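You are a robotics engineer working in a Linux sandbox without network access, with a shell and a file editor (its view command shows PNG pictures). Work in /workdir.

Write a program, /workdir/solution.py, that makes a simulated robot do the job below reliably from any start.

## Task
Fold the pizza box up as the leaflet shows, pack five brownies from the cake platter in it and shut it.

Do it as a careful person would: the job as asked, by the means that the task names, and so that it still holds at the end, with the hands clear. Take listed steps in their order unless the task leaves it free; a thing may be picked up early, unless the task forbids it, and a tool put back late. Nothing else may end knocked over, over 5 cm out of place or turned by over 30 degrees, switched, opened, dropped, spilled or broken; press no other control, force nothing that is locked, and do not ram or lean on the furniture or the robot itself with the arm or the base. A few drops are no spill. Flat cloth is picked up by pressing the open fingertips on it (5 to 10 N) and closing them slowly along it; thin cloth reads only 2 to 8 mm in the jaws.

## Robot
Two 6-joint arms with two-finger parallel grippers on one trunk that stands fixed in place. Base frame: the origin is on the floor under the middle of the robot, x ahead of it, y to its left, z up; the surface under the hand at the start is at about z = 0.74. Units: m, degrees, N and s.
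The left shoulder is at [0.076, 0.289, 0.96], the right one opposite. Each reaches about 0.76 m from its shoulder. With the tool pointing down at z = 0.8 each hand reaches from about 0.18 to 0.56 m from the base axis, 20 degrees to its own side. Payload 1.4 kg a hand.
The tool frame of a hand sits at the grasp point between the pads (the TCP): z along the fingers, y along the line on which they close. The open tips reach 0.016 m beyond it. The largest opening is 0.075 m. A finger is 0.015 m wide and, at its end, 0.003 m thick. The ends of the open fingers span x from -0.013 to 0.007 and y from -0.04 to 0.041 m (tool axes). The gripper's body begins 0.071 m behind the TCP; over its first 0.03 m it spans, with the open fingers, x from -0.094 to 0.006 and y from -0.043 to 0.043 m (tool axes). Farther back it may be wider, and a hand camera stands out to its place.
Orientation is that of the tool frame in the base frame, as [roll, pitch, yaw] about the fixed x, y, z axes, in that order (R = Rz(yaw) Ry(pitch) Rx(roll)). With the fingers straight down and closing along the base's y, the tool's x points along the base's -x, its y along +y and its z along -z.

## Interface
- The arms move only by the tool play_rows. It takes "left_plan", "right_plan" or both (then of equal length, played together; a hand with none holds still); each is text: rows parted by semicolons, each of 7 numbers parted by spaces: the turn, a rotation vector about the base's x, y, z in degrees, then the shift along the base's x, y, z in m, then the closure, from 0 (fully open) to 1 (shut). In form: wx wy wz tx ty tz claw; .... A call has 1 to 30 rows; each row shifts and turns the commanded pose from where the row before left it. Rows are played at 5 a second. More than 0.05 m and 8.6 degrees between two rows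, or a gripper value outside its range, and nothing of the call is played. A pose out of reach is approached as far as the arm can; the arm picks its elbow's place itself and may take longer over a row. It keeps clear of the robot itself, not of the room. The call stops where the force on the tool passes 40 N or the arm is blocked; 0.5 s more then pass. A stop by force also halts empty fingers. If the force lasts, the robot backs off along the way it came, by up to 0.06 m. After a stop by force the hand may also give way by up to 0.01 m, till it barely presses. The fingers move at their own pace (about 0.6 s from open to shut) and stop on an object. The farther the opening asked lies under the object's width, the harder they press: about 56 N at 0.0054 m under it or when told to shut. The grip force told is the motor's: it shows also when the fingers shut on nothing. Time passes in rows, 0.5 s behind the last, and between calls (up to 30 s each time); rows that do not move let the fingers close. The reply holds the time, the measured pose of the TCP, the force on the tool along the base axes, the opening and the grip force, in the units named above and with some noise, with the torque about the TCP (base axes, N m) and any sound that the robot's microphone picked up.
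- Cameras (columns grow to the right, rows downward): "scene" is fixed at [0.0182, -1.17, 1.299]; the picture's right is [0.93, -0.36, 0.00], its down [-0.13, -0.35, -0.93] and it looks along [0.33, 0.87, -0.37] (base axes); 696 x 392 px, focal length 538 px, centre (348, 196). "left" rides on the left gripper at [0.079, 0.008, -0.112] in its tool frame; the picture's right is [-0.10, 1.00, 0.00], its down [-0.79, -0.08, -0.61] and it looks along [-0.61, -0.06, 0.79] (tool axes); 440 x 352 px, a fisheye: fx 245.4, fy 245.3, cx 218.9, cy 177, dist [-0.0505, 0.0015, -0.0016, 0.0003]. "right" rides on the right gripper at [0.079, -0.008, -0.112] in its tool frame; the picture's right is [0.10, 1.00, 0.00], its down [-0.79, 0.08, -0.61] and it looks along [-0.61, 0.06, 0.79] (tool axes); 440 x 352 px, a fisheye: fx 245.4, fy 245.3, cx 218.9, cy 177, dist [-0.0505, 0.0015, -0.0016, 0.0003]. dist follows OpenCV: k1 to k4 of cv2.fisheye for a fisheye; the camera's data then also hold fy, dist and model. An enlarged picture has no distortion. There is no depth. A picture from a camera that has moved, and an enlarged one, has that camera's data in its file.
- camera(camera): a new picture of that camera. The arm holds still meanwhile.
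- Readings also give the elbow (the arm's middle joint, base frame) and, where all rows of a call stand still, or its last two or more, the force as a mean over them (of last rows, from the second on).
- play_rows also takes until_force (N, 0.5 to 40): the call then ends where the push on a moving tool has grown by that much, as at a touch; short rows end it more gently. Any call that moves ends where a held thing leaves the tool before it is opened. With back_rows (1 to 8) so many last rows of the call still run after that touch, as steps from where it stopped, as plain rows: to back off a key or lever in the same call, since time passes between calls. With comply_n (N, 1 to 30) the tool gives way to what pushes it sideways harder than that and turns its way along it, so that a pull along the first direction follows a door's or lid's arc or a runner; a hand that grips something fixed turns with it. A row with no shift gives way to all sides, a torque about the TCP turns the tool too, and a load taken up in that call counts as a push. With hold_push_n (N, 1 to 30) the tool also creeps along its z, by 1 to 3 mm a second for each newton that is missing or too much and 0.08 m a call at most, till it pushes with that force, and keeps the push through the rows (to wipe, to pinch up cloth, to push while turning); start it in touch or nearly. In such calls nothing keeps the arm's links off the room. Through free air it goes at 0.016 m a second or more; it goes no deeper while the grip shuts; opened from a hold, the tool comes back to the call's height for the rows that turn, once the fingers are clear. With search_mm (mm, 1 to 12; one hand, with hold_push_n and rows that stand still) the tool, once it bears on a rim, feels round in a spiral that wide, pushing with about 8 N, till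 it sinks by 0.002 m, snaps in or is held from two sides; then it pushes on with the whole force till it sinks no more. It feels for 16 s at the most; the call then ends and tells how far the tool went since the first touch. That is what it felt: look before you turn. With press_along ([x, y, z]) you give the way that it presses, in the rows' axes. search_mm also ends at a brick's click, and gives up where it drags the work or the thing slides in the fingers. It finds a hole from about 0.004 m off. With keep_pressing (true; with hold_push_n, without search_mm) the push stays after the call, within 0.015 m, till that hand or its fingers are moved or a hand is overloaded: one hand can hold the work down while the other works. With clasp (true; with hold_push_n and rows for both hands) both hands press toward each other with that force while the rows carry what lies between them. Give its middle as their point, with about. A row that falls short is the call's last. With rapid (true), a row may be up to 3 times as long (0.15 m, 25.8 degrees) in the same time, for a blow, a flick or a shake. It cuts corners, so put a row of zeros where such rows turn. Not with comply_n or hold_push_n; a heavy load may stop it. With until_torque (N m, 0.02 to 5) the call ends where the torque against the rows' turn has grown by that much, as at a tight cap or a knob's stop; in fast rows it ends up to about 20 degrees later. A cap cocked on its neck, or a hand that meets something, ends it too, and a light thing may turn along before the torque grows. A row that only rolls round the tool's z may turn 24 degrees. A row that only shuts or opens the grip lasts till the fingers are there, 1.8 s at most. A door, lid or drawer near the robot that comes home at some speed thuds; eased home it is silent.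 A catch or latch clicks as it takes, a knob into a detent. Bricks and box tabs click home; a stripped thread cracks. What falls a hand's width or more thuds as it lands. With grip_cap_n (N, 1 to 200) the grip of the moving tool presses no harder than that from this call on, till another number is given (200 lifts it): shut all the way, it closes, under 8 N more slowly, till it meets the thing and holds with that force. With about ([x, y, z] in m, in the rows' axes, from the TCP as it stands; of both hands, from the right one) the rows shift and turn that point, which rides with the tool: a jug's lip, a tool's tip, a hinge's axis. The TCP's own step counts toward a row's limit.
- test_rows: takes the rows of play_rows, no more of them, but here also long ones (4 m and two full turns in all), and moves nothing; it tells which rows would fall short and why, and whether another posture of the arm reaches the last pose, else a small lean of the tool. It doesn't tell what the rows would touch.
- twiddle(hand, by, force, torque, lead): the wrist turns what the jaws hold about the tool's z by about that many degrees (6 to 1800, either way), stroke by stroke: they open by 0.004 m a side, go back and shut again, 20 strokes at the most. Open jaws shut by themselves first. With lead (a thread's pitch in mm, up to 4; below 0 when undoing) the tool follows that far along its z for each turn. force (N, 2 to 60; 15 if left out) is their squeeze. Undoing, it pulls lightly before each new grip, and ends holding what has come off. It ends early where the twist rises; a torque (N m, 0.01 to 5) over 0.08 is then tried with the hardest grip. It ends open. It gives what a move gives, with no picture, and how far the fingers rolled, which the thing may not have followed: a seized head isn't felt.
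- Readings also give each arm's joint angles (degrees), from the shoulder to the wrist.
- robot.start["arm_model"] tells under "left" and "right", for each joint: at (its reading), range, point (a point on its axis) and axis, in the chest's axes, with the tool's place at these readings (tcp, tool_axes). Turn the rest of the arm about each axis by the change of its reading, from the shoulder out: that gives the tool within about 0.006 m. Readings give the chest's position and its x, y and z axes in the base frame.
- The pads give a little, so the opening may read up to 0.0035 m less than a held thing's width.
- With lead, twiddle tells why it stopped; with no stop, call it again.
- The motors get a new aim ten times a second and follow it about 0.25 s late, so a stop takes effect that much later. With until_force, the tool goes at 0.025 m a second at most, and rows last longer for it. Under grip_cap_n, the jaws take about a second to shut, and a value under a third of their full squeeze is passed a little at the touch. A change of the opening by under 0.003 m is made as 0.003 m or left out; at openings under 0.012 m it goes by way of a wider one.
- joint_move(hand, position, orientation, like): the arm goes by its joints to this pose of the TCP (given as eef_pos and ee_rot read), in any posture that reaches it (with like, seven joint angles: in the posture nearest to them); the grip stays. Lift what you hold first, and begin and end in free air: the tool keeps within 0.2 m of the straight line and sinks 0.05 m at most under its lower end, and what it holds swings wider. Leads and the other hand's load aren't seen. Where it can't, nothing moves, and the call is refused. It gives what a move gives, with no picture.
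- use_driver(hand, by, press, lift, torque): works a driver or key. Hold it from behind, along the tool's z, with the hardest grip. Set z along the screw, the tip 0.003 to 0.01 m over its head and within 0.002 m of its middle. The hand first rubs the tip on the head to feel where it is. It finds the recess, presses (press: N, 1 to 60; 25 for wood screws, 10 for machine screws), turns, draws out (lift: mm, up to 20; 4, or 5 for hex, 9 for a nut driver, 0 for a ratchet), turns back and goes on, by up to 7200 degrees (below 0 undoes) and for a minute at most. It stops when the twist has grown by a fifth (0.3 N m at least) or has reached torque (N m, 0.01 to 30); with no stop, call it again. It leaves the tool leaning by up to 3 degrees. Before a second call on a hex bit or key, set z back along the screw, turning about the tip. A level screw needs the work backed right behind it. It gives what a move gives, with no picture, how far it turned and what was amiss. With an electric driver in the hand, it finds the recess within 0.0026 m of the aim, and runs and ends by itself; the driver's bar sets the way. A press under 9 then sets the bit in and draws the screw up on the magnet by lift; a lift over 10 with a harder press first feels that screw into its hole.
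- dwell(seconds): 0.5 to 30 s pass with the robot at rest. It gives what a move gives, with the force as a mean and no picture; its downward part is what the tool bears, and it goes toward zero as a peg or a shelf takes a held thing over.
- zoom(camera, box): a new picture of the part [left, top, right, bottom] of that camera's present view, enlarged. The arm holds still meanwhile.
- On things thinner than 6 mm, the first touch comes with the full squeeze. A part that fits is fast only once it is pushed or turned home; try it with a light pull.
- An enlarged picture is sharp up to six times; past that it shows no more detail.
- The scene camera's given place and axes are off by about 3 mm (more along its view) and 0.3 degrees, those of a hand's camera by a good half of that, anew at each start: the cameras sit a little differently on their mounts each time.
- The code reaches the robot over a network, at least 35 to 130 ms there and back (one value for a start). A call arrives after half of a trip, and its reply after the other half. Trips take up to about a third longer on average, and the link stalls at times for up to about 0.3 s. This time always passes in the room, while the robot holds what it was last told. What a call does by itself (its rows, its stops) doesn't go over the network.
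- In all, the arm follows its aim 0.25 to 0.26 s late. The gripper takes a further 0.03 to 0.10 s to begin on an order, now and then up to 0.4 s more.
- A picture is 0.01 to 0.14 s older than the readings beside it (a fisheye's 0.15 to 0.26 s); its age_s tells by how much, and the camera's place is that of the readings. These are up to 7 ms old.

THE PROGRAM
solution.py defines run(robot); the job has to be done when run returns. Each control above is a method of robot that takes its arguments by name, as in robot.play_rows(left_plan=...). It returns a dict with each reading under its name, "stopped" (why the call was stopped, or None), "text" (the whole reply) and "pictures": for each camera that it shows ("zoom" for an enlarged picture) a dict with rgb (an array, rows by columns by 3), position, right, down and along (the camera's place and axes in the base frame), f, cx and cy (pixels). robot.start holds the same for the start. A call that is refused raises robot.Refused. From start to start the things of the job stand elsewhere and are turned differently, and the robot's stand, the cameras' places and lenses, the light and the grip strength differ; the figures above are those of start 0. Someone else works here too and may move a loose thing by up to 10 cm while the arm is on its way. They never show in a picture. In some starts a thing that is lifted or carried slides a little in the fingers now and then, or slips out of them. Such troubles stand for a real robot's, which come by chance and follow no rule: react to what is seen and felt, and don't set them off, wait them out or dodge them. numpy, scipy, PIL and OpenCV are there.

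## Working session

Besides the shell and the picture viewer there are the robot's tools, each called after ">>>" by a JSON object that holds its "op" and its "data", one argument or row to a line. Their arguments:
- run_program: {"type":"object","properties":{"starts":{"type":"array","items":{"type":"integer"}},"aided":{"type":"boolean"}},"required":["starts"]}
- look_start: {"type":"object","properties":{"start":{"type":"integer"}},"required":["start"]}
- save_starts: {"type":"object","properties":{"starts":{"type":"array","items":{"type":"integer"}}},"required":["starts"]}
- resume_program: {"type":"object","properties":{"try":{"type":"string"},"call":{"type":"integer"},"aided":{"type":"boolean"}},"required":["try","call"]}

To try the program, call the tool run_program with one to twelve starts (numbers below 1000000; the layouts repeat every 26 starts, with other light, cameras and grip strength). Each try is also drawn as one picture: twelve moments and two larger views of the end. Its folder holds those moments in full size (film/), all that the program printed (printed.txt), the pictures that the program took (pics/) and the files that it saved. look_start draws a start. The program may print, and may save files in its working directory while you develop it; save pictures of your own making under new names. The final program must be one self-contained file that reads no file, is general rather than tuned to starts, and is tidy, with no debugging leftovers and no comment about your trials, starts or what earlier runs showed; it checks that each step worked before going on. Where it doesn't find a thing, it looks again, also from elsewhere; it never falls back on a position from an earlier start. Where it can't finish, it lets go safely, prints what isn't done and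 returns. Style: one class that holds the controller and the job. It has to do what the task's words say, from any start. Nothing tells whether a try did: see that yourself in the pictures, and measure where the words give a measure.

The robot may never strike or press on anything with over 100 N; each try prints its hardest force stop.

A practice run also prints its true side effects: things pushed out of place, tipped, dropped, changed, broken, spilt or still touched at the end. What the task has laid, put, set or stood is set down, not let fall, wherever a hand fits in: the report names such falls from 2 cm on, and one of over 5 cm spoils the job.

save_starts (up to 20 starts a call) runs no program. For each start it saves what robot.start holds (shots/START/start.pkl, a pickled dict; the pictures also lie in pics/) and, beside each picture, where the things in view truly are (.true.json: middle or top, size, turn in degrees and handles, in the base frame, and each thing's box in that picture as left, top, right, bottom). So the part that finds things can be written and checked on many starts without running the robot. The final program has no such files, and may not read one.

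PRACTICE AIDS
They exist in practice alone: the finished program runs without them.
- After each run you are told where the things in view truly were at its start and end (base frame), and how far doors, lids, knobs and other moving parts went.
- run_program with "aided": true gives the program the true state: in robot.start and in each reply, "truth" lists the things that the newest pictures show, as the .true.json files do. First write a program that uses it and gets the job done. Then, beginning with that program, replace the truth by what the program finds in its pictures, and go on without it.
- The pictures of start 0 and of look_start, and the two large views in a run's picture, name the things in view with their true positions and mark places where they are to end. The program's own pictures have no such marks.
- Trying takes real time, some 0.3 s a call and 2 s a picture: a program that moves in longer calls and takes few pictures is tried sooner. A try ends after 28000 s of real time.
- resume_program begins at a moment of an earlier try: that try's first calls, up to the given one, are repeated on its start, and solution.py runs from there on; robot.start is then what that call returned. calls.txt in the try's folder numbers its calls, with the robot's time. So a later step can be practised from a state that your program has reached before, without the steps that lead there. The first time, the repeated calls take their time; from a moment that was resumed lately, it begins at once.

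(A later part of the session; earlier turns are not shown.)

```bash
cd /workdir; cat src/d_job.py src/e_two.py
```

```text
    # ------------------------------------------------------------ laying the box ready for a step

    def survey(self):
        """Find the blank and the platter, and calibrate both arms on the blank from several sides."""
        first = self.search('right', self.snap('right'))
        self.reset(BOX, first, vec(0.03, 0.03, 0.1))
        for hand in HANDS:
            self.park(OTHER[hand])
            middle = SIDE[hand] * (self.state[BOX][1] - 0.09)
            for x, y, *pose in ((0.28, 0.05, 0.22, 0, -6), (0.33, 0.17, 0.16, -80, 0), (0.36, 0.05, 0.1, 35, 5)):
                self.overhead(hand, x, np.clip(middle + y, 0.03, 0.35), *pose)
                picture = self.look(hand)
                self.learn_fingertips(hand, picture)
                self.note_brownies(hand, picture)
        if len(self.loose) < 3:
            self.seek_brownies()
        if not self.loose:
            raise GiveUp('no brownies are to be seen')
        self.platter_edge = np.median([brownie[0] for brownie in self.loose]) - 0.036
        self.table_edge = self.platter_edge - WORK_DEPTH

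    def rim(self):
        """Points on the edges of all panels, in the box frame."""
        turns, shifts = fold_blank(self.state[FOLDS])
        return apply(turns[RIM_PANEL], RIM_POINT) + shifts[RIM_PANEL]

    def obstacles(self):
        return self.rim()[self.rim()[:, 2] > 0.008][::2]

    def room(self, places):
        """How many mm the box would have to spare at these places, toward the platter and the table's edge."""
        rim, (x, _, yaw) = self.rim()[::2], places.T
        far = (np.outer(np.cos(yaw), rim[:, 0]) - np.outer(np.sin(yaw), rim[:, 1]) - 0.008 * (rim[:, 2] > 0.012)).max(1)
        return 1000 * np.minimum(self.platter_edge - far - x + 0.004, x + np.minimum(0.1 * np.sin(yaw), 0) - self.table_edge - 0.035)

    def over_table(self, way):
        """How many mm the fingers keep off the platter and, where they are down on the table, off its edge."""
        x, _, z = np.moveaxis(way.tcp + TIP[2] * way.tool[..., 2] - TABLE * Z, -1, 0)
        half = (np.asarray(way.width) / 2 + 0.005) * np.abs(way.tool[..., 0, 1])
        return 1000 * np.minimum(self.platter_edge - x - half + 0.5 * np.maximum(z - 0.03, 0), x - half - self.table_edge + (z > 0.008))

    def reach(self, hand, ways, places):
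        """The least margin of a hand's waypoints, were the box at each of the places."""
        there = self.carried(stack(ways), places[:, None])
        return np.minimum(self.margin(hand, there), self.over_table(there)).min(1)

    def bench(self):
        """The place of the box (x, y, yaw) where both arms reach all of it."""
        return vec(min(0.376, self.platter_edge - 0.134), 0, 0)

    def places(self, turning=True):
        """Where the box is and where else it might stand, with the effort of getting it there."""
        here = self.state[BOX]
        places = np.array([here, *product(self.bench()[0] + np.arange(-0.096, 0.15, 0.012), np.arange(-0.1, 0.21, 0.05),
                                          np.radians(range(-21, 22, 7)) if turning else here[2:])])
        places = places[(self.room(places) > 0) | np.all(places == here, 1)]
        effort = np.abs(places - here) @ [15, 10, 2] + np.any(places != here, 1) + 0.2 * np.maximum(12 - self.room(places), 0)
        return places, effort + np.abs(places - self.bench()) @ [70, 45, 25]

    def plan(self, choices, places=None, effort=0):
        """The best of the choices, where the box is or else at one of the places: its score, itself and the place."""
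        places, best = self.state[None, BOX].copy() if places is None else places, (-np.inf,)
        for choice in sorted(choices, key=lambda choice: choice.cost):
            if 12 - choice.cost - np.min(effort) > best[0]:
                phases = choice.phases()
                margin = self.reach(choice.hand, phases[0][:1] + [way for phase in phases for way in phase[::-5]], places)
                scores = np.minimum(np.minimum(margin, 12), 3 * margin) - choice.cost - effort
                best = max(best, (scores.max(), choice, places[scores.argmax()]), key=lambda entry: entry[0])
        return best

    def arrange(self, choices, braced=False):
        """Pick one of the choices, move the box to where that is in reach, and bring the hands to their posts."""
        if not braced:
            self.let_go()
        for attempt in range(5):
            score, choice, place = self.plan(choices)
            if score < -4 - 3 * attempt:
                self.let_go()
                self.make_way(choices)
                continue
            self.glide(choice.hand, choice.phases()[0][0])
            self.look(choice.hand)
            if np.linalg.norm((self.state[BOX] - place) * [1, 1, 0.2]) > 0.025:
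                self.let_go()
            elif not braced or self.bracing or self.brace(OTHER[choice.hand]):
                return choice
        raise GiveUp('the box cannot be brought to where it can be worked on')

    def make_way(self, choices):
        """Move the box to where one of the choices is in reach: by a side that is up, or else with a finger on it."""
        handles = [side for side in SIDES if self.angle(side) > 40]
        target = self.plan(choices, *self.places(bool(handles)))[2]
        movers = ([choice for side in handles for choice in self.side_choices(self.grip_phases, side)] if handles else
                  [Choice(0.1 * pitch + 20 * np.hypot(*spot), hand, partial(self.drag_phases, vec(*spot, CARD), turn(X, -SIDE[hand] * pitch) @ attitude(pitch=pitch)))
                   for hand, spot, pitch in product(HANDS, product((0, -0.05, 0.05), (0, -0.06, 0.06)), (0, 12, 24))])
        mover = self.plan([choice._replace(cost=choice.cost + self.strain(choice.hand, choice.phases()[1][-1], target[None])[0])
                           for choice in movers])[1]
        self.glide(mover.hand, mover.phases()[0][0])
        self.look(mover.hand)
        if not handles:
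            self.drag(mover, target)
        elif self.grip_side(mover):
            self.take_along(mover.hand, choices)
            self.release(mover.hand)
        self.look(mover.hand)

    def strain(self, hand, way, places):
        """A cost for the places that a hand can barely follow the box to."""
        return 2 * np.maximum(6 - self.reach(hand, [way], places), 0)

    def take_along(self, hand, choices):
        """Slide the box that a hand grips to the best place for one of the choices, and tell which that is."""
        places, effort = self.places()
        _, choice, place = self.plan(choices, places, effort + self.strain(hand, self.aim[hand], places))
        if np.any(place != self.state[BOX]):
            path = np.linspace(self.state[BOX], place, 4)[1:]
            self.move({hand: [self.carried(self.aim[hand], stop) for stop in path]}, step=0.02, still=1)
            self.state[BOX] = place
            self.disturb(0.004, 2)
        return choice

    def release(self, hand):
        """Open the jaws a little and lift them off the standing panel that they grip."""
        way = self.aim[hand]._replace(width=0.03, wrench=np.zeros(6))
        self.settle({hand: [way, way._replace(tcp=way.tcp - 0.04 * way.tool[:, 2]), lifted(way, 0.085)]}, 0.03)
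        self.disturb(0.002, 1)

    def drag_phases(self, spot, tool):
        """Waypoints to come over a spot of the box's floor, and to press on it with the shut fingers."""
        at = partial(self.way, tool=tool, width=0)
        return [[at(spot + up * Z) for up in (0.1, 0.02)],
                [at(spot + up * Z) for up in (0.012, 0.006, 0)] + [at(spot, force=-press * Z) for press in (3, 6, 10)]]

    def drag(self, choice, place):
        """Slide the flat blank to a place with a finger on it."""
        hand, (above, down) = choice.hand, choice.phases()
        self.settle({hand: above}, 0.01)
        self.move({hand: down})
        start, shift = self.true_pose(hand, loaded=True)[0], np.r_[(place - self.state[BOX])[:2], 0]
        pull = 5.5 * shift / (np.linalg.norm(shift) + 0.002) - 10 * Z
        pulling = down[-1]._replace(wrench=np.r_[pull, cross(down[-1].tool @ TIP, pull)])
        self.move({hand: [pulling, pulling._replace(tcp=pulling.tcp + 1.08 * shift)]}, step=0.014, still=2)
        end = pulling._replace(tcp=self.true_pose(hand, loaded=True)[0], wrench=0.5 * down[-1].wrench)
        self.settle({hand: [end, lifted(end, 0.006), lifted(end, 0.11)._replace(width=OPEN)]}, 0.03)
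        self.state[BOX][:2] += (end.tcp - start)[:2]
        self.disturb(0.008, 4)

    def brace_way(self, hand):
        return self.way(vec(-0.015, 0.078 * SIDE[hand], CARD), attitude(roll=-18 * SIDE[hand]), 0, force=-20 * Z)

    def brace(self, hand):
        """Hold the box's floor down with a hand's shut fingers. Tells whether they got there."""
        way = self.brace_way(hand)
        if self.settle({hand: self.over_the_box(hand, lifted(way, 0.02))}, 0.008, step=0.06, by_joints=True):
            self.move({hand: [lifted(way, height) for height in (0.012, 0.006, 0)]
                       + [way._replace(wrench=share * way.wrench) for share in (0.15, 0.35, 0.65, 1)]})
            self.bracing.add(hand)
            self.disturb(0.002, 0.5)
            self.observe(OTHER[hand], self.snap(OTHER[hand]))
        return hand in self.bracing

    def let_go(self):
        """Lift the hand that holds the box down, if one does."""
        for hand in self.bracing:
            way = self.aim[hand]._replace(tcp=self.true_pose(hand, loaded=True)[0])
            self.settle({hand: [self.aim[hand]._replace(wrench=0.4 * way.wrench), lifted(way, 0.006), lifted(way, 0.1)]}, 0.03)
            self.disturb(0.002, 0.5)
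        self.bracing.clear()

    # ------------------------------------------------------------ lifting a panel off the table

    def pinch_way(self, hinge, along, tool, lean=0.0, width=OPEN, press=0, up=0.0, squeeze=0.0):
        """The jaws are astride of a panel that lies nearly flat, with the inner fingertip on the panel's parent."""
        panel, inset = PANELS[hinge], OPEN - 0.005 - BREADTH[hinge] * cos(self.angle(hinge))
        spot = panel.hinge + along * np.abs(cross(panel.outward, Z)) - inset * panel.outward + (CARD + up) * Z
        return self.way(spot, turn(cross(panel.outward, Z), lean) @ tool, width - squeeze,
                        TIP - np.sign(tool[:, 1] @ panel.outward) * (width / 2 + 0.001) * Y,
                        -press * (Z + 0.1 * (lean > 3) * panel.outward))

    def pinch_phases(self, hinge, along, tool):
        """Waypoints to come over a flat panel, to press beside its crease, and to come away after leaning over."""
        at = partial(self.pinch_way, hinge, along, tool)
        return [[at(up=0.085), at(up=0.012)], [at(up=up) for up in (0.008, 0.004, 0)] + [at(press=press) for press in (4, 9, 14)],
                [at(35, 0.07, 7)], [at(35, press=3), at(35, up=0.006), at(17, up=0.03), at(up=0.085)]]

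    def pinch(self, choice):
        """Lift a panel's edge: catch it with the outer fingertip, and lean the hand over on the inner one."""
        hand, (above, down, ease, away), (hinge, _, tool) = choice.hand, choice.phases(), choice.phases.args
        at, rest, breadth = partial(self.pinch_way, *choice.phases.args), self.angle(hinge), BREADTH[hinge]
        catch, hold = (7, 4.5) if hinge in WALL else (14, 14) if rest < 7 else (10, 10)      # a light grip bends the wall's top
        press, crease = 22, cross(PANELS[hinge].outward, Z)
        self.settle({hand: above[1:]}, 0.0025)
        self.move({hand: down}, still=1)
        tilt = (-2.2 - np.degrees(self.in_box(hand, TIP)[1][2, 1]) * np.sign(tool[:, 1] @ PANELS[hinge].outward)) * (rest < 7)
        self.move({hand: [at(tilt / 2, press=14), at(tilt, press=15), at(tilt, press=19), at(tilt, press=press)]})
        for _ in range(3 * (rest < 7)):                    # tilt on till the outer finger, too, bears on the table
            if self.reading[hand + '_ft_torque'] @ self.box_frame()[1] @ crease < -0.028 * self.reading[hand + '_contact_force'][2]:
                tilt -= 1.1
                self.move({hand: [at(tilt, press=press)]})
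        self.move({hand: [at(tilt, OPEN - 0.005, press, squeeze=0.013)]}, still=2, grip_cap_n=catch)
        inset, share = self.width(hand) - breadth * cos(rest), np.linspace(0, 1, 10)[1:]
        height = np.minimum(breadth * sin(rest) + inset * sin(35 * share), 0.8 * breadth)
        widths = inset * cos(35 * share) + np.sqrt(breadth ** 2 - height ** 2)
        asked = np.maximum(widths - 0.008 - 0.004 * share, 0.046)
        self.move({hand: [at(lean, width, press, squeeze=width - goal) for lean, width, goal in zip(35 * share, widths, asked)]},
                  step=0.05, grip_cap_n=hold)
        self.settle({hand: ease + away}, 0.03, grip_cap_n=200)
        self.disturb(0.004, 1.5)
        self.expect(hinge, max(rest, 0) + 12, 12)
        self.look(hand)

    # ------------------------------------------------------------ the sides

    @staticmethod
    def side_choices(phases, side, pitches=(0, 12, 25)):
        """Ways to work on a side: with either hand, somewhere along it, the tool leaning toward the hand's own side."""
        return [Choice(15 * abs(along) + 0.08 * pitch + (yaw == 90 * SIDE[hand]), hand,
                       partial(phases, side, along, turn(X, -SIDE[hand] * pitch) @ attitude(yaw)))
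                for hand, along, yaw, pitch in product(HANDS, (0, 0.035, -0.035, 0.07, -0.07), (90, -90), pitches)]

    def side_way(self, side, along, tool, angle, depth, moment=0, press=2):
        """The shut jaws hold a side at an angle, their tips so far from its crease."""
        panel = PANELS[side]
        swing = turn(cross(panel.outward, Z), angle - 90)
        way = self.way(panel.hinge + along * Y + CARD / 2 * Z + depth * swing[:, 2], swing @ tool, 0, force=-press * Z)
        return way._replace(wrench=way.wrench + np.r_[NONE, moment * self.box_frame()[1] @ cross(panel.outward, Z)])

    def grip_phases(self, side, along, tool):
        """Waypoints to come astride of a side whose edge is off the table, and to shut the jaws, which stands it up."""
        panel, rest = PANELS[side], self.angle(side)
        edge, height = BREADTH[side] * cos(rest) + 0.01, np.clip(BREADTH[side] * sin(rest) - 0.019, 0.004, 0.02)

        bear = np.interp(rest, (30, 60), (6, 0))

        def at(share, up=0.0, press=0):
            width = share * min(edge + 0.02, OPEN)
            return self.way(panel.hinge + along * Y + (0.003 + share * (edge - 0.003)) * panel.outward + (height + up) * Z,
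                            turn(cross(Z, panel.outward), 4 * share) @ tool, width,
                            TIP + np.sign(tool[:, 1] @ panel.outward) * width / 2 * Y, -press * Z)

        return [[at(1, 0.09), at(1, 0.04), at(1)], [at(share, press=bear) for share in np.linspace(7 / 8, 0, 8)]
                + [self.side_way(side, along, tool, 90, height + 0.004, press=bear)]]

    def twist_side_phases(self, side, along, tool, depth=0.02):
        """Waypoints to turn a gripped side over till its ears meet the floor, and to stand it up again."""
        at = partial(self.side_way, side, along, tool, depth=depth)
        return [[at(angle, moment=np.interp(angle, (90, 125, 150), (0.1, 0.25, 0.5))) for angle in np.linspace(90, 150, 7)],
                [at(angle) for angle in (130, 110, 90)]]

    def grip_side(self, choice):
        """Take hold of a side and tell whether that worked."""
        hand, (above, shut) = choice.hand, choice.phases()
        self.settle({hand: above[1:2]}, 0.003)
        self.move({hand: above[2:]}, step=0.02, still=1)
        self.move({hand: shut[:-1]}, grip_cap_n=30)
        self.move({hand: shut[-1:]}, still=2, grip_cap_n=200)
        self.disturb(0.006, 2)
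        if self.layers(hand) == 1:
            self.aim[hand] = self.side_way(*choice.phases.args, 90, self.depth(hand))._replace(wrench=shut[-1].wrench)
            self.move({hand: [self.side_way(*choice.phases.args, 90, self.depth(hand))]})
            return True
        self.release(hand)
        self.expect(choice.phases.args[0], self.angle(choice.phases.args[0]) + 10, 12)
        return False

    def depth(self, hand):
        """How far the fingertips are over the crease of the upright side that they grip."""
        return self.in_box(hand, TIP)[0][2] - CARD / 2

    def layers(self, hand):
        """How many layers of card a hand's shut jaws hold."""
        return np.searchsorted([0.001, 0.0036, 0.009], self.width(hand))

    def twist_side(self, side, then):
        """Grip a side, turn it over so far that it springs back upright, and leave the box ready for what comes then."""
        places, effort = self.places()
        grips = [grip for grip in self.side_choices(self.grip_phases, side) if self.plan([grip])[0] > -8] or self.side_choices(self.grip_phases, side)
        twists = [grip._replace(phases=partial(self.twist_side_phases, *grip.phases.args)) for grip in grips]
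        twist = self.plan(twists, places, effort)[1]
        grip = self.arrange([grips[twists.index(twist)]._replace(cost=-8)])
        if self.grip_side(grip):
            depth = self.depth(grip.hand)
            self.take_along(grip.hand, [twist])
            over, back = twist.phases(depth=depth)
            self.move({grip.hand: over}, still=3)
            self.move({grip.hand: back}, still=1)
            self.expect(side, 80, 4)
            if self.layers(grip.hand) == 1:
                self.take_along(grip.hand, then)
            else:
                self.expect(side, 65, 18)
            self.release(grip.hand)
            for ear in EARS:
                if PANELS[ear].parent == side:
                    self.expect(ear, -15, 12)
        self.look(grip.hand)

    def fold_sides(self):
        """The side comes first whose edge is best within reach, and that lets the other one be brought there."""
        sides = SIDES[::1 if self.table_edge < 0.205 else -1]
        pinches = [self.side_choices(self.pinch_phases, side, (0,)) for side in sides]
        for side, choices, then in zip(sides, pinches, (pinches[1], self.wall_choices())):
            for _ in range(9):
                if self.angle(side) < 16:
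                    self.pinch(self.arrange(choices))
                elif self.angle(side) < 71:
                    self.twist_side(side, then)
            if self.angle(side) < 66:
                raise GiveUp('the %s does not stay up' % side)

    # ------------------------------------------------------------ the ears

    def posed(self, name, angles):
        """Rotation and shift that take a panel from the flat blank into the box frame, with some hinges at these angles."""
        folds = self.state[FOLDS].copy()
        folds[[HINGES.index(hinge) for hinge in angles]] = np.radians(list(angles.values()))
        return (part[NAMES.index(name)] for part in fold_blank(folds))

    def behind(self, ear, angle, tool, lever, off, push):
        """The waypoint at which the shut fingers touch the back of an ear, so far from its crease."""
        panel, (rotation, shift) = PANELS[ear], self.posed(ear, {ear: angle})
        tip, back = rotation @ (panel.hinge + lever * panel.outward) + shift, -rotation[:, 2]
        tip[2] = max(tip[2] + np.interp(angle, (-10, 30), (0.008, 0)), 0.02)
        normals, distances = finger_faces(0)
        edge = (RIM_POINT[RIM_PANEL == NAMES.index(ear)] @ rotation.T + shift - tip) @ tool + TIP
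        rates = normals @ (back @ tool)
        crossings = (edge @ normals.T - distances) / np.where(np.abs(rates) < 1e-6, 1e-6, rates)
        enter, leave = np.where(rates > -1e-6, crossings, -1).max(1), np.where(rates > -1e-6, 1, crossings).min(1)
        clear = max([np.abs(back @ tool) @ vec(0.008, 0.003, 0), *leave[leave > enter]])
        return self.way(tip + (clear + CARD / 2 + off) * back, tool, 0, force=-push * back)

    def ear_phases(self, ear, pitch):
        """Waypoints to come down behind an ear, to push it right over, and to let it spring back."""
        start, sense, end = self.angle(ear), np.sign(PANELS[ear].hinge[:2]).prod(), EAR_PUSH[ear.split()[1]]

        def at(angle, off=0.0, push=0.0):
            yaw = np.interp(angle, (-25, 5, 30, 150), (0, -25, -25, 5) if 'near' in ear else (0, 0, 0, 25))
            lever = min(np.interp(angle, (70, 130), (0.054, 0.049)), np.interp(angle - start, (-4, 0, 25), (0.026, 0.042, 0.054)))
            return self.behind(ear, angle, turn(Y, -pitch) @ attitude(sense * yaw), lever, off, push)

        down = at(start - np.clip(2 * self.doubt(ear), 4, 20), 0.009)
        return [[lifted(down, 0.08), lifted(down, 0.04), down],
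                [at(angle, push=np.interp(angle - start, (0, 30, 190), (0.3, 0.9, 1.9))) for angle in np.linspace(start, end, end // 12)],
                [at(0.85 * end, 0.003), at(0.7 * end, 0.006), at(0.58 * end, 0.009), lifted(at(0.58 * end, 0.009), 0.08)]]

    def fold_ear(self, ear):
        """Push an ear in with one hand, while the other holds the box down."""
        hand = 'left' if 'front' in ear else 'right'
        if hand in self.bracing:
            self.let_go()
        choices = [Choice(0.15 * pitch, hand, partial(self.ear_phases, ear, pitch)) for pitch in (0, 12, 24)]
        above, over, back = self.arrange(choices, braced=True).phases()
        self.settle({hand: above[1:2]}, 0.004)
        self.move({hand: above[2:] + over}, step=0.025, still=2)
        self.settle({hand: back}, 0.03)
        self.disturb(0.003, 1)
        self.expect(ear, EAR_PUSH[ear.split()[1]] / 2, 20)
        self.look(hand)

    def fold_ears(self):
        for ear in EARS * 3:
            if self.angle(ear) < 0.4 * EAR_PUSH[ear.split()[1]]:
                self.fold_ear(ear)
        if min(map(self.angle, EARS)) < 45:
            raise GiveUp('an ear does not stay folded in')

    def inspect(self, guesses):
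        """Look at the whole box from above, and measure the hinges that have a guess (angle, spread) anew."""
        self.let_go()
        self.glide('left', self.way(vec(0, 0.13, 0.15), attitude(-80), OPEN))
        for hinge, guess in guesses.items():
            self.expect(hinge, *guess)
        self.look('left')
        for hinge in guesses:
            if self.doubt(hinge) > 5:
                self.expect(hinge, self.angle(hinge), 4.5)
```

```bash
cd /workdir; cat src/g_lid.py src/i_shut.py src/z_run.py
```

```text
    # ------------------------------------------------------------ the back wall and the lid

    # For a panel as the blank lies flat: a point of its crease, the jaws astride of it, the corner of the jaws
    # that is nearest to the crease, and how far from the crease that corner grips.
    ASTRIDE = {
        'far back ear': (vec(0.146, -0.098, 0), turn(Y, 90) @ attitude(90), vec(-0.027, 0, -0.012), 0),
        'near back ear': (vec(-0.146, -0.098, 0), turn(Y, -90) @ attitude(90), vec(-0.027, 0, -0.012), 0),
        'far wing': (vec(0.092, -0.308, 0), turn(Z, 24) @ attitude(roll=90), vec(0.007, 0, 0.016), 0.025),
        'near wing': (vec(-0.092, -0.308, 0), turn(Z, -24) @ turn(Y, 180) @ attitude(roll=90), vec(0.007, 0, 0.016), 0.025),
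        'flap': (vec(0, -0.3457, 0), turn(Z, -25) @ attitude(roll=90), vec(0.002, 0, 0.016), 0.014),
    }

    def jaw_way(self, hinge, raised, twist, width, off=0.0, up=0.0, bent=None, pull=0):
        """The jaws are astride of a panel of the lid, which is twisted so far; off and up take them away from it."""
        crease, tool, lead, reach = self.ASTRIDE[hinge]
        rotation, shift = self.posed('lid', {'back wall': raised, 'lid': self.angle('lid') if bent is None else bent})
        swing = turn(cross(PANELS[hinge].outward, Z), twist)
        return self.way(rotation @ (crease + reach * swing @ PANELS[hinge].outward + up * Z) + shift, rotation @ swing @ tool,
                        width, lead + off * Z, -pull * rotation[:, 1], lead)

    def vee_way(self, hinge, raised, slant, width, gap=0.0, off=0.0, depth=0.03):
        """One finger is behind a panel's parent, gap away from it, and the other beyond the standing panel."""
        (crease, tool, lead, _), panel = self.ASTRIDE[hinge], PANELS[hinge]
        rotation, shift = self.posed(panel.parent, {'back wall': raised})
        return self.way(rotation @ (crease - depth * panel.outward - (CARD / 2 + gap) * Z) + shift,
                        rotation @ turn(cross(panel.outward, Z), -slant) @ tool, width,
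                        lead + vec(0, -np.sign(tool[2, 1]) * max(width, 0.006) / 2, off))

    def wall_grip(self, height=17, width=0.0, press=0):
        """The left hand's jaws are astride of the front wall, their tips so many mm up; it may hold the box down."""
        return self.way(vec(-16, 98, height) / 1000, attitude(), width, force=-press * Z, at=TIP - 0.06 * Y * (press > 5))

    def twist_phases(self, hinge, raised, bend):
        """Waypoints to grip a panel of the raised lid, to twist it over and back to where it rests, and to let go."""
        rest, settled = self.angle('back wall'), 0.6 * bend - 6
        first = 28 * (hinge == 'near wing')
        return [[self.jaw_way(hinge, rest, first, OPEN, 0.085, 0.04), self.jaw_way(hinge, rest, first, OPEN, 0.08)],
                [self.jaw_way(hinge, rest, first, 0.065)], [self.jaw_way(hinge, rest, first, 0)],
                [self.jaw_way(hinge, rest + (raised - rest) * min(2 * share, 1), first + share * (bend - first), 0)
                 for share in np.linspace(0, 1, 11)],
                [self.jaw_way(hinge, raised + share * (rest - raised), bend + share * (settled - bend), 0) for share in (0.25, 0.5, 0.75, 1)],
                [self.jaw_way(hinge, rest, settled, 0.025, off) for off in (0, 0.04, 0.08)]]

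    def squeeze_phases(self, hinge, raised):
        """Waypoints to come astride of a standing panel and its parent, to squeeze them flat and to let go."""
        rest, vee = self.angle('back wall'), partial(self.vee_way, hinge)
        slant, gap, depth = (55, 0.006, 0.03) if 'ear' in hinge else (0, 0.018, 0.056)
        return [[vee(rest, slant, OPEN, gap, off) for off in (0.078, 0.062)], [vee(rest, slant, OPEN, gap)],
                [vee((rest + raised) / 2, (slant + 48) / 2, OPEN), vee(raised, 48, OPEN)],
                [vee(raised, *step, depth=depth) for step in ((46, 0.062), (38, 0.052), (22, 0.038))]
                + [vee(raised, *step, depth=(depth + 0.03) / 2) for step in ((8, 0.022), (0, 0.008))],
                [vee(raised, 0, 0, depth=(depth + 0.03) / 2)],
                [vee(raised, 0, 0.03), vee(raised, 0, OPEN), vee((rest + raised) / 2, 0, OPEN), vee(rest, 0, OPEN, gap),
                 vee(rest, 0, OPEN, gap, 0.07)]]

    def take_box(self, height=17, opening=0.045):
        """Grip the front wall with the left hand."""
        for _ in range(3):
            self.glide('left', self.wall_grip(100, opening))
            self.look('left')
            if self.settle({'left': [self.wall_grip(65, opening)]}, 0.003):
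                self.move({'left': [self.wall_grip(height, opening)]}, step=0.02)
                self.move({'left': [self.wall_grip(height)]}, still=2, grip_cap_n=200)
                self.holding = self.holds_wall()
                if self.holding:
                    return
                self.leave_box(height, opening)
        raise GiveUp('the front wall cannot be gripped')

    def leave_box(self, height=17, opening=0.04):
        self.bracing.clear()
        self.holding = False
        self.settle({'left': [self.wall_grip(height), self.wall_grip(height, opening), self.wall_grip(75, opening)]}, 0.03, step=0.02)
        self.disturb(0.002, 0.5)

    def hold_still(self, press, height=17):
        """Have the left hand, which grips the front wall, bear down on the table."""
        self.move({'left': [self.wall_grip(height), self.wall_grip(height, press=press)]}, step=0.012)
        self.bracing.add('left')

    def present(self, x, y, yaw, tilt):
        """Take the box that the left hand grips to a place, and stand it there, tipped on its front edge."""
        self.bracing.clear()
        self.state[TILT] = np.radians(max(tilt, 7))
        ways = [lifted(self.wall_grip(), 0.008)]
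        self.state[BOX] = x, y, np.radians(yaw)
        self.settle({'left': ways + [lifted(self.wall_grip(), 0.008)]}, 0.004, step=0.025)
        self.reset(TILT, np.radians(tilt), np.radians(2 * (tilt > 0)))
        self.hold_still(3 if tilt else 14)
        self.disturb(0.006, 2)
        if not self.holds_wall():
            self.reset(TILT, 0, 0)
            self.leave_box()
            self.disturb(0.02, 6)
            self.take_box()
            self.present(x, y, yaw, tilt)

    def stand_back(self, x, y, height, tool=None):
        """Take the right hand in a straight line to a place that is clear of the lid."""
        self.settle({'right': [Way(vec(x, y, TABLE + height), self.aim['right'].tool if tool is None else tool, OPEN, np.zeros(6))]},
                    0.03, step=0.05)

    def peer(self, way):
        self.settle({'right': self.over_the_box('right', way) if self.angle('back wall') < 10 else [way]}, 0.01, step=0.05)
        self.observe('right', self.snap('right'))

    def twist(self, hinge, raised, bend):
        """Grip a panel of the lid and bend it over."""
        for _ in range(3):
            self.peer(self.twist_phases(hinge, raised, bend)[0][0])
            near, around, grip, twist, back, away = self.twist_phases(hinge, raised, bend)
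            self.settle({'right': near[1:] + around}, 0.004)
            self.move({'right': grip}, still=2)
            if self.layers('right') != 1:
                self.move({'right': around + near[1:]}, step=0.02)
                self.expect('back wall', self.angle('back wall'), 7)
                continue
            self.move({'right': twist}, step=0.02, still=2)
            held = self.layers('right') == 1
            self.move({'right': back + away}, step=0.02)
            self.expect(hinge, *((0.6 * bend - 12, 6) if held else (35, 20)))
            self.expect('back wall', self.angle('back wall'), 5)
            if held:
                return
        raise GiveUp('the %s cannot be gripped' % hinge)

    def squeeze(self, hinge, raised):
        """Squeeze a standing panel flat against its parent, so that it springs back to a right angle."""
        for _ in range(3):
            self.peer(self.squeeze_phases(hinge, raised)[0][0])
            near, around, slant, close, flat, away = self.squeeze_phases(hinge, raised)
            self.settle({'right': near[1:] + around}, 0.004)
            self.move({'right': slant + close}, step=0.014)
            self.move({'right': flat}, still=3)
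            held = self.layers('right') == 2
            self.settle({'right': away}, 0.03, step=0.025)
            self.expect(hinge, *((94, 4.5) if held else (65, 15)))
            if held:
                return
            self.disturb(0.006, 2)
        raise GiveUp('the %s does not stay folded in' % hinge)

    def lid_way(self, across, pitch, raised, bent, along, lean, off=0.0, push=0.0):
        """The shut fingers touch the lid's outer face, so far along it from its hinge."""
        rotation, shift = self.posed('lid', {'back wall': raised, 'lid': bent})
        spot, yaw = vec(across, -0.1525 - along, -CARD / 2 - 0.002 - off), np.interp(lean, (40, 70), (0, -20))
        return self.way(rotation @ spot + shift, turn(X, self.state[TILT] * 180 / np.pi) @ turn(Y, -pitch) @ attitude(yaw, roll=lean), 0,
                        force=push * (rotation[:, 2] + 0.5 * rotation[:, 1] * (bent < 60)))

    RISE = ((45, 0, 0.165, 72), (62, 3, 0.16, 70), (80, 8, 0.15, 68), (92, 17, 0.14, 64))     # as lid_way takes them

    def raise_back_wall(self, x):
        """Tip the box, put a finger under its lid, let the box down again and push the lid upright."""
        at = partial(self.lid_way, -0.02, 0)
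        for _ in range(3):
            self.glide('right', Way(vec(0.36, -0.33, TABLE + 0.26), attitude(-35, roll=72), 0, np.zeros(6)), 0.03)
            self.present(x, 0.16, 0, 32)
            raised = max(self.angle('back wall') - 4, -4)
            self.settle({'right': [at(raised, -2, along, 72, 0.035) for along in (0.275, 0.2)]}, 0.006, step=0.04)
            plans = {hand: [] for hand in HANDS}
            for tilt in np.linspace(32, 0, 6):
                self.reset(TILT, np.radians(tilt), 0)
                plans['left'].append(self.wall_grip(press=3))
                plans['right'].append(at(max(38 - 1.2 * tilt, raised), 0, 0.185, 72))
            self.move(plans, step=0.015)
            self.hold_still(14)
            self.move({'right': [at(*step, push=1) for step in self.RISE]}, step=0.02, still=2)
            self.settle({'right': [at(*step) for step in self.RISE[::-1]] + [at(24, 0, along, 72, 0.02) for along in (0.18, 0.27)]},
                        0.03, step=0.03)
            self.stand_back(0.33, -0.25, 0.32, attitude(-25, roll=50))
            self.disturb(0.006, 2)
            self.expect('lid', -1, 2)
            self.expect('back wall', 24, 10)
            self.observe('right', self.snap('right'))
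            if self.angle('back wall') > 14:
                return
        raise GiveUp('the back wall does not stay up')

    def fold_lid(self):
        """With the box in the left hand, crease the back wall, the wings and the flap."""
        x = np.clip(0.355, self.table_edge + 0.04, self.platter_edge - 0.14)
        self.take_box()
        self.present(x, 0.08, 0, 0)
        for ear in EARS[:2]:
            self.squeeze(ear, 0)
        self.raise_back_wall(x)
        self.present(x, 0.3, -22, 14)
        self.twist('far wing', 28, 168)
        self.stand_back(x - 0.065, -0.08, 0.31)
        self.present(x, 0.25, -10, 13)
        self.twist('near wing', 30, 168)
        self.stand_back(0.33, -0.24, 0.32, attitude(-25, roll=60))
        self.present(x, 0.14, 8, 6)
        self.twist('flap', 20, 123)
        self.squeeze('flap', 60)
        self.stand_back(0.36, -0.33, 0.26, attitude(-25, roll=70))
        self.present(max(0.29, self.platter_edge - 0.274), 0.12, 0, 0)
        self.leave_box()
        self.expect('back wall', 24, 7)

    # ------------------------------------------------------------ shutting the lid

    def shut_phases(self, across, pitch, raised=88):
        """Waypoints to get under the lid, to stand it up, to ease off, to lead the wings and then the flap in,
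        to press the lid down near its front edge and to come away."""
        rest, at = self.angle('back wall'), partial(self.lid_way, across, pitch)
        return [[at(rest, 0, 0.27, 72, 0.03), at(rest, 0, 0.165, 72, 0.022)],
                [at(*step, push=1) for step in ((rest + 8, 0, 0.165, 72), *self.RISE)],
                [at(90, 9, 0.14, 64, push=0.5)],
                [at(*step, push=2) for step in ((92, 28, 0.13, 58), (92, 42, 0.12, 50), (92, 55, 0.11, 40))],
                [at(*step, push=3) for step in ((raised + 2, 66, 0.105, 32), (raised, 76, 0.1, 27))]
                + [at(raised, 90, 0.1, 22, push=push) for push in (4, 8)],
                [at(90, 90, 0.1, 20, push=2), at(90, 90, 0.1, 18, 0.012), at(90, 90, 0.165, 12, 0.014)]
                + [at(90, 90, 0.165, 12, push=push) for push in (0, 5, 12)],
                [at(90, 90, 0.165, 12, off) for off in (0.004, 0.03, 0.12)]]

    def backstop(self, *steps):
        """Move the shut fingers of the left hand in front of the front wall, by steps of y and z in mm."""
        self.settle({'left': [self.wall_way(y, z, 35, 0, x=-16) for y, z in steps]}, 0.004, step=0.02)

    def lower_lid(self):
        """Push the lid over with the right hand, while the left one keeps the box from tipping and sliding."""
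        choice = self.easiest([Choice(60 * abs(across) + 0.1 * pitch, 'right', partial(self.lid_path, across, pitch))
                               for across, pitch in product((0, 0.025, 0.05, -0.03, -0.06), (0, 12, 24))], False)
        self.park('right')
        self.take_box(28, 0.03)
        self.hold_still(12, 28)
        under, rise, ease, wings, _, press, away = self.shut_phases(*choice.phases.args)
        self.glide('right', lifted(under[0], 0.12))
        self.settle({'right': under}, 0.005)
        self.move({'right': rise + ease}, step=0.016, still=1)
        self.leave_box(28, 0.03)
        self.backstop((125, 70), (112, 27))
        self.move({'left': [self.wall_way(106, 27, 35, 0, x=-16)]}, step=0.01)
        for raised in (88, 82, 76):
            self.move({'right': wings}, step=0.012, still=1)
            flap = self.shut_phases(*choice.phases.args, raised)[4]
            self.move({'right': flap}, step=0.01, still=4)
            if self.in_box('right', TIP)[0][2] < 0.066:
                break
            self.move({'right': flap[1::-1]}, step=0.014)
            wings = wings[-1:]
        self.backstop((135, 50), (230, 150))
        self.move({'right': press}, step=0.014, still=3)
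        self.settle({'right': away}, 0.03, step=0.012)
        self.disturb(0.008, 3)

    def lid_path(self, across, pitch):
        return [way for phase in self.shut_phases(across, pitch) for way in (phase[0], phase[-1])]

    def shut(self):
        self.lower_lid()
        self.park('right')
        for hinge in ('back wall', 'far wing', 'near wing', 'flap'):
            self.expect(hinge, 90, 3)
        self.inspect({'lid': (80, 14)})
        if self.angle('back wall') + self.angle('lid') < 171:
            raise GiveUp('the lid does not stay shut')

    # ------------------------------------------------------------ the whole job

    def retire(self):
        """Let go of the box and take both hands out of the way."""
        self.move({'right': [self.aim['right']._replace(width=OPEN, wrench=np.zeros(6))]} if self.holding else
                  {hand: [self.aim[hand]] for hand in HANDS}, still=1, grip_cap_n=200)
        if self.holding:
            self.settle({'right': [lifted(self.aim['right'], 0.05)]}, 0.03)
            self.park('right')
            self.reset(TILT, 0, 0)
            self.leave_box()
        self.let_go()
        for hand in HANDS:
            self.park(hand)

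    def steps(self):
        return [('find the blank and the brownies', self.survey), ('fold the sides up', self.fold_sides),
                ('lift the edge of the inner wall', self.lift_inner_wall), ('fold the ears in', self.fold_ears),
                ('roll the front wall over the ears', self.fold_front_wall),
                ('crease the back wall, the wings and the flap', self.fold_lid), ('pack five brownies', self.pack),
                ('shut the lid', self.shut)]

    def run(self):
        steps = self.steps()
        try:
            while steps:
                steps[0][1]()
                del steps[0]
        except (GiveUp, self.robot.Refused) as trouble:
            print('Stopped: %s. Not done: %s.' % (trouble, '; '.join(name for name, _ in steps)))
        self.retire()


def run(robot):
    PizzaBoxJob(robot).run()
```

```bash
cd /workdir; cat dev/wrap.py; cat dev/mk.sh; cat /tmp/e5.py; cat /tmp/e.py; cat dev/lg.sh
```

```text
# ---------------------------------------------------------------- DEV
import os, sys, pickle, glob, traceback
np.set_printoptions(precision=1, suppress=True, linewidth=220)
START = int(re.findall(r'start(\d+)', os.getcwd())[-1]) if 'start' in os.getcwd() else -1
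START_DRY = '/dry' in os.getcwd()
def short(n): return {'front wall':'FW','wall top':'WT','inner wall':'IW','back wall':'BW','lid':'L','flap':'FL'}.get(n) or n[0]+''.join(w[0] for w in n.split()[1:]).upper()
def own(n): return n[10:].replace('left', 'far').replace('right', 'near').replace('lid wing', 'wing').replace('lid flap', 'flap')
def pad(j):
    n = TILT + 1 - len(j.state); j.state = np.pad(j.state, (0, n)); j.spread = np.pad(j.spread, (0, n))
class Spy:
    def __init__(s, robot):
        s.r, s.start, s.n, s.Refused = robot, robot.start, 0, robot.Refused
        s.ang, s.seen, s.box, s.br, s.t, s.tilt = {}, {}, None, [], 0, 0; s.trace = [(0, 'start', {}, {a: b for a, b in robot.start.items() if a not in ('pictures', 'truth')})]; s.take(robot.start)
    def take(s, r):
        s.t = r.get('time_s', s.t); T = r.get('truth') or []
        s.seen = {own(t['name']): t['now'] for t in T if 'now' in t}; s.ang.update(s.seen)
        for t in T:
            if t['name'] == 'pizza box': s.box = vec(*t['centre'][:2], (t['yaw'] + 360) % 360 - 180); s.tilt = t['tilt']
        b = [t for t in T if t['name'] == 'brownie']
        if b: s.br = b
    def __getattr__(s, name):
        def f(**k):
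            r = getattr(s.r, name)(**k); s.n += 1; s.take(r); s.last = r; s.trace.append((s.n, name, k, {a: b for a, b in r.items() if a not in ('pictures', 'truth')})); return r
        return f
class Dev(PizzaBoxJob):
    SAVE = None
    def __init__(s, robot, resume=None):
        s.out = open('log.txt', 'w', buffering=1); s.snaps = {}; s.pics = []; s.told = {}
        super().__init__(Spy(robot))
        if resume:
            S = pickle.load(open(glob.glob('/workdir/runs/%s_start%d' % (resume, START))[0] + '/snaps.pkl', 'rb'))
            t = min(S, key=lambda t: abs(t - robot.start['time_s'])); d = pickle.loads(S[t]); s.robot.n = d.pop('n'); s.robot.ang = {**d.pop('ang'), **s.robot.ang}
            d['aim'] = {h: Way(*w) for h, w in d['aim'].items()}; d['bracing'] = set(d['bracing']); s.__dict__.update(d); pad(s); s.snaps[t] = S[t]; s.say('resumed at call', s.robot.n, 't', t, robot.start['time_s'])
    def say(s, *a): print(*a, file=s.out)
    def keep(s):
        d = {k: v for k, v in s.__dict__.items() if k not in ('robot', 'out', 'snaps', 'pics', 'told', 'hold', 'out_dir')}
        d['aim'] = {h: tuple(w) for h, w in s.aim.items()}
        d['reading'] = {k: v for k, v in s.reading.items() if k != 'pictures'}
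        s.snaps[s.robot.t] = pickle.dumps({**d, 'n': s.robot.n, 'ang': dict(s.robot.ang)})
    def where(s):
        fr = [f for f in traceback.extract_stack() if f.name not in ('move', 'where', 'observe', 'head', 'settle', 'glide', 'look', 'plan', '<module>', 'run', 'main')]
        return '%s:%d' % (fr[-1].name[:9], fr[-1].lineno) if fr else ''
    def head(s):
        R = s.robot; ch = {n: v for n, v in R.seen.items() if abs(v - s.told.get(n, 0)) >= 1}; s.told.update(ch)
        b = '' if R.box is None else ' B%.0f,%.0f,%.1f%s' % (R.box[0] * 1e3, R.box[1] * 1e3, R.box[2], ' tilt%s' % R.tilt if R.tilt else '')
        if b == s.told.get('b'): b = ''
        else: s.told['b'] = b
        return '#%d t%.0f %s%s %s' % (R.n, R.t, s.where(), b, ' '.join('%s=%.0f' % (short(n), v) for n, v in ch.items()))
    def move(s, plans, *a, **k):
        ok = super().move(plans, *a, **k); o = ''
        if START_DRY:
            for h, w in plans.items():
                m = s.margin(h, stack(w))
                if m.min() < 2: o += ' MARG%s%.0f@%d/%d' % (h[0], m.min(), m.argmin(), len(m))
            g = s.between(s.occupied('left', s.aim['left'], True), s.occupied('right', s.aim['right'], True))
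            if g < 5: o += ' GAP%.0f' % g
        for h in plans:
            p, T = s.in_box(h, TIP + (s.FINGER(h) if hasattr(s, 'FINGER') else 0)); F = np.array(s.reading[h + '_contact_force']) @ s.box_frame()[1]
            o += ' |%s %.0f,%.0f,%.0f w%.1f g%.0f F%.0f,%.0f,%.0f' % (h[0], *p * 1e3, s.width(h) * 1e3, s.reading[h + '_gripper_force'], *F)
        x = [l for l in s.reading['text'].split('\n') if 'out of reach' in l or 'ound' in l[:8] or 'hear' in l or 'lick' in l]
        s.say(s.head() + o, (s.reading['stopped'] or '')[-110:], *[l[-150:] for l in x]); s.keep()
        return ok
    def rebase(s, *a, **k):
        super().rebase(*a, **k)
        if len(s.aim) == 2: s.keep()
    def observe(s, hand, picture):
        s.pics.append(dict(n=s.robot.n, hand=hand, pic=picture, state=s.state.copy(), spread=s.spread.copy(), reading={k: v for k, v in s.reading.items() if k not in ('pictures', 'truth')}, aim=dict(s.aim), sighted=set(s.sighted), ang=dict(s.robot.ang), box=s.robot.box))
        ok = super().observe(hand, picture); R = s.robot; e = s.state[BOX]
        A = ' '.join('%s~%.0f(%.0f)±%.0f' % (short(n), s.angle(n), R.ang.get(n, 0), s.doubt(n)) for n in HINGES if max(abs(s.angle(n)), abs(R.ang.get(n, 0))) > 1.5)
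        s.say(s.head(), 'SEE', hand[0], 'ok' if ok else 'FAIL', '%.2f %d %s' % (s.match[0], s.match[1], 'anew' * s.match[2]), 'est %.0f,%.0f,%.1f' % (e[0] * 1e3, e[1] * 1e3, np.degrees(e[2])), A); s.keep()
        return ok
    def plan(s, choices, places=None, *a):
        import time; t = time.process_time(); sc, c, p = r = super().plan(choices, places, *a); A = getattr(c.phases, 'args', ())[:4]
        eul = lambda T: Rotation.from_matrix(T @ np.diag([-1., 1, -1])).as_euler('zxy', degrees=True).round()
        if len(choices) > 1 or places is not None or s.where().startswith('arrange'): s.say('PLAN', s.where(), 's%.0f %s %s' % (sc, (p * [1e3, 1e3, 57.3]).round() if places is not None else '-', c.hand[0]), *[eul(x) if np.ndim(x) == 2 else x for x in A], 'cpu%.1f' % (time.process_time() - t))
        if sc < 0 and places is None and s.where().startswith('arrange'):
            for c2 in choices[:3]: s.say('   WHY', s.why(c2.hand, stack([w for ph in c2.phases() for w in ph])))
        return r
    def why(s, hand, way):
        q, give, spare = s.motor_angles(hand, way); tcp, tool, *_, balls = forward(s.root[hand], q + give); hull = tcp[..., None, :] + HULL @ undo(tool)
        P = dict(ledge=1e3 * (outside(hull, *LEDGE) - LEDGE_GAP - 0.012 * (np.abs(hull[..., 1]) > 0.22)).min(-1), col=1e3 * (outside(hull - s.root[hand], *COLUMN).min(-1) - LEDGE_GAP), spare=1e3 * spare, table=s.over_table(way), all=s.margin(hand, way))
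        for k, v in enumerate(np.degrees(np.minimum(q + give - JOINT_RANGE[:, 0], JOINT_RANGE[:, 1] - q - give)).T): P['j%d' % (k + 1)] = v
        return ' '.join('%s%.0f@%d' % (k + '=', v.min(), v.argmin()) for k, v in P.items() if v.min() < 8)
    def settle(s, plans, tolerance=0.002, **k):
        ok = super().settle(plans, tolerance, **k)
        if not ok: s.say('MISS', *['%s %.0f' % (h[0], 1e3 * np.linalg.norm(s.aim[h].tcp - w[-1].tcp)) for h, w in plans.items()])
        return ok
    def go(s, last=99):
        s.stage = getattr(s, 'stage', 0)
        for name, step in s.steps()[s.stage:last]:
            step(); s.stage += 1; s.mark('stage%d' % s.stage)
            if s.stage == 1: s.say('EDGES table %.3f platter %.3f loose' % (s.table_edge, s.platter_edge), np.array(s.loose) * [1e3, 1e3, 1, 10])
            pickle.dump(s.snaps, open('snaps.pkl', 'wb'))
    def mark(s, tag):
        R = s.robot; m = 'MARK %s #%d t%.0f ' % (tag, R.n, R.t) + ' '.join('%s=%.0f' % (short(n), v) for n, v in R.ang.items() if abs(v) > 1.5); s.say(m); START >= 0 and print(m if tag in ('stop', 'end') else ' '.join(m.split()[1:4]), end='; '); s.keep()
def main(robot, steps, resume=None, cls=None, retire=False):
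    j = (cls or Dev)(robot, resume)
    try: steps(j)
    except GiveUp as e: print('GIVEUP', e); j.say('GIVEUP', e)
    except Exception: print(traceback.format_exc()[-700:]); j.say(traceback.format_exc())
    if retire:
        try: j.mark('stop'); j.retire()
        except Exception: print(traceback.format_exc()[-700:]); j.say(traceback.format_exc())
    j.mark('end'); pickle.dump(j.robot.trace, open('trace.pkl', 'wb')); pickle.dump(j.snaps, open('snaps.pkl', 'wb')); pickle.dump([{**p, 'aim': {h: tuple(w) for h, w in p['aim'].items()}} for p in j.pics], open('pics.pkl', 'wb'))
#!/bin/bash
cd /workdir; cat src/[a-y]_*.py dev/wrap.py $1 > solution.py; cp solution.py /tmp/job.py; python3 -m py_compile solution.py && rm -rf __pycache__
class Exp(Dev):
    def FINGER(s, h): return -s.width(h) / 2 * Y * (h == 'left' and s.stage == 4)
    def roll(s):
        s.rolls = getattr(s, 'rolls', 0) + 1
        if s.rolls > 2: raise GiveUp('two rolls failed')
        r = super().roll(); s.mark('roll'); return r
def run(robot): main(robot, lambda j: j.go(5), cls=Exp)
def run(robot): main(robot, lambda j: j.go(), retire=True)
#!/bin/bash
# lg.sh RUN START FROM TO [regex]: compact log
awk -v a=$3 -v b=$4 '/^#[0-9]+ /{n=substr($1,2)+0} n>=a&&n<=b' /workdir/runs/$1_start$2/log.txt | grep -E "${5:-.}" | sed -E 's/ g[0-9]{2} / /g; s/ g0 / /g; s/ w0.0//g; s/ w7[45]\.[0-9]//g; s/(left|right) hand out of reach.*(would meet the|joint) ([a-z0-9]+).*short by ([0-9.]+) m.*/OOR \3 \4/; s/ t[0-9]+ / /; s/:[0-9]+//; s/ cpu.*//; s/[a-zA-Z]+~-?[01]\(-?[012]\)±[0-9]+ ?//g; s/ +/ /g' | cut -c1-${W:-150}
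```

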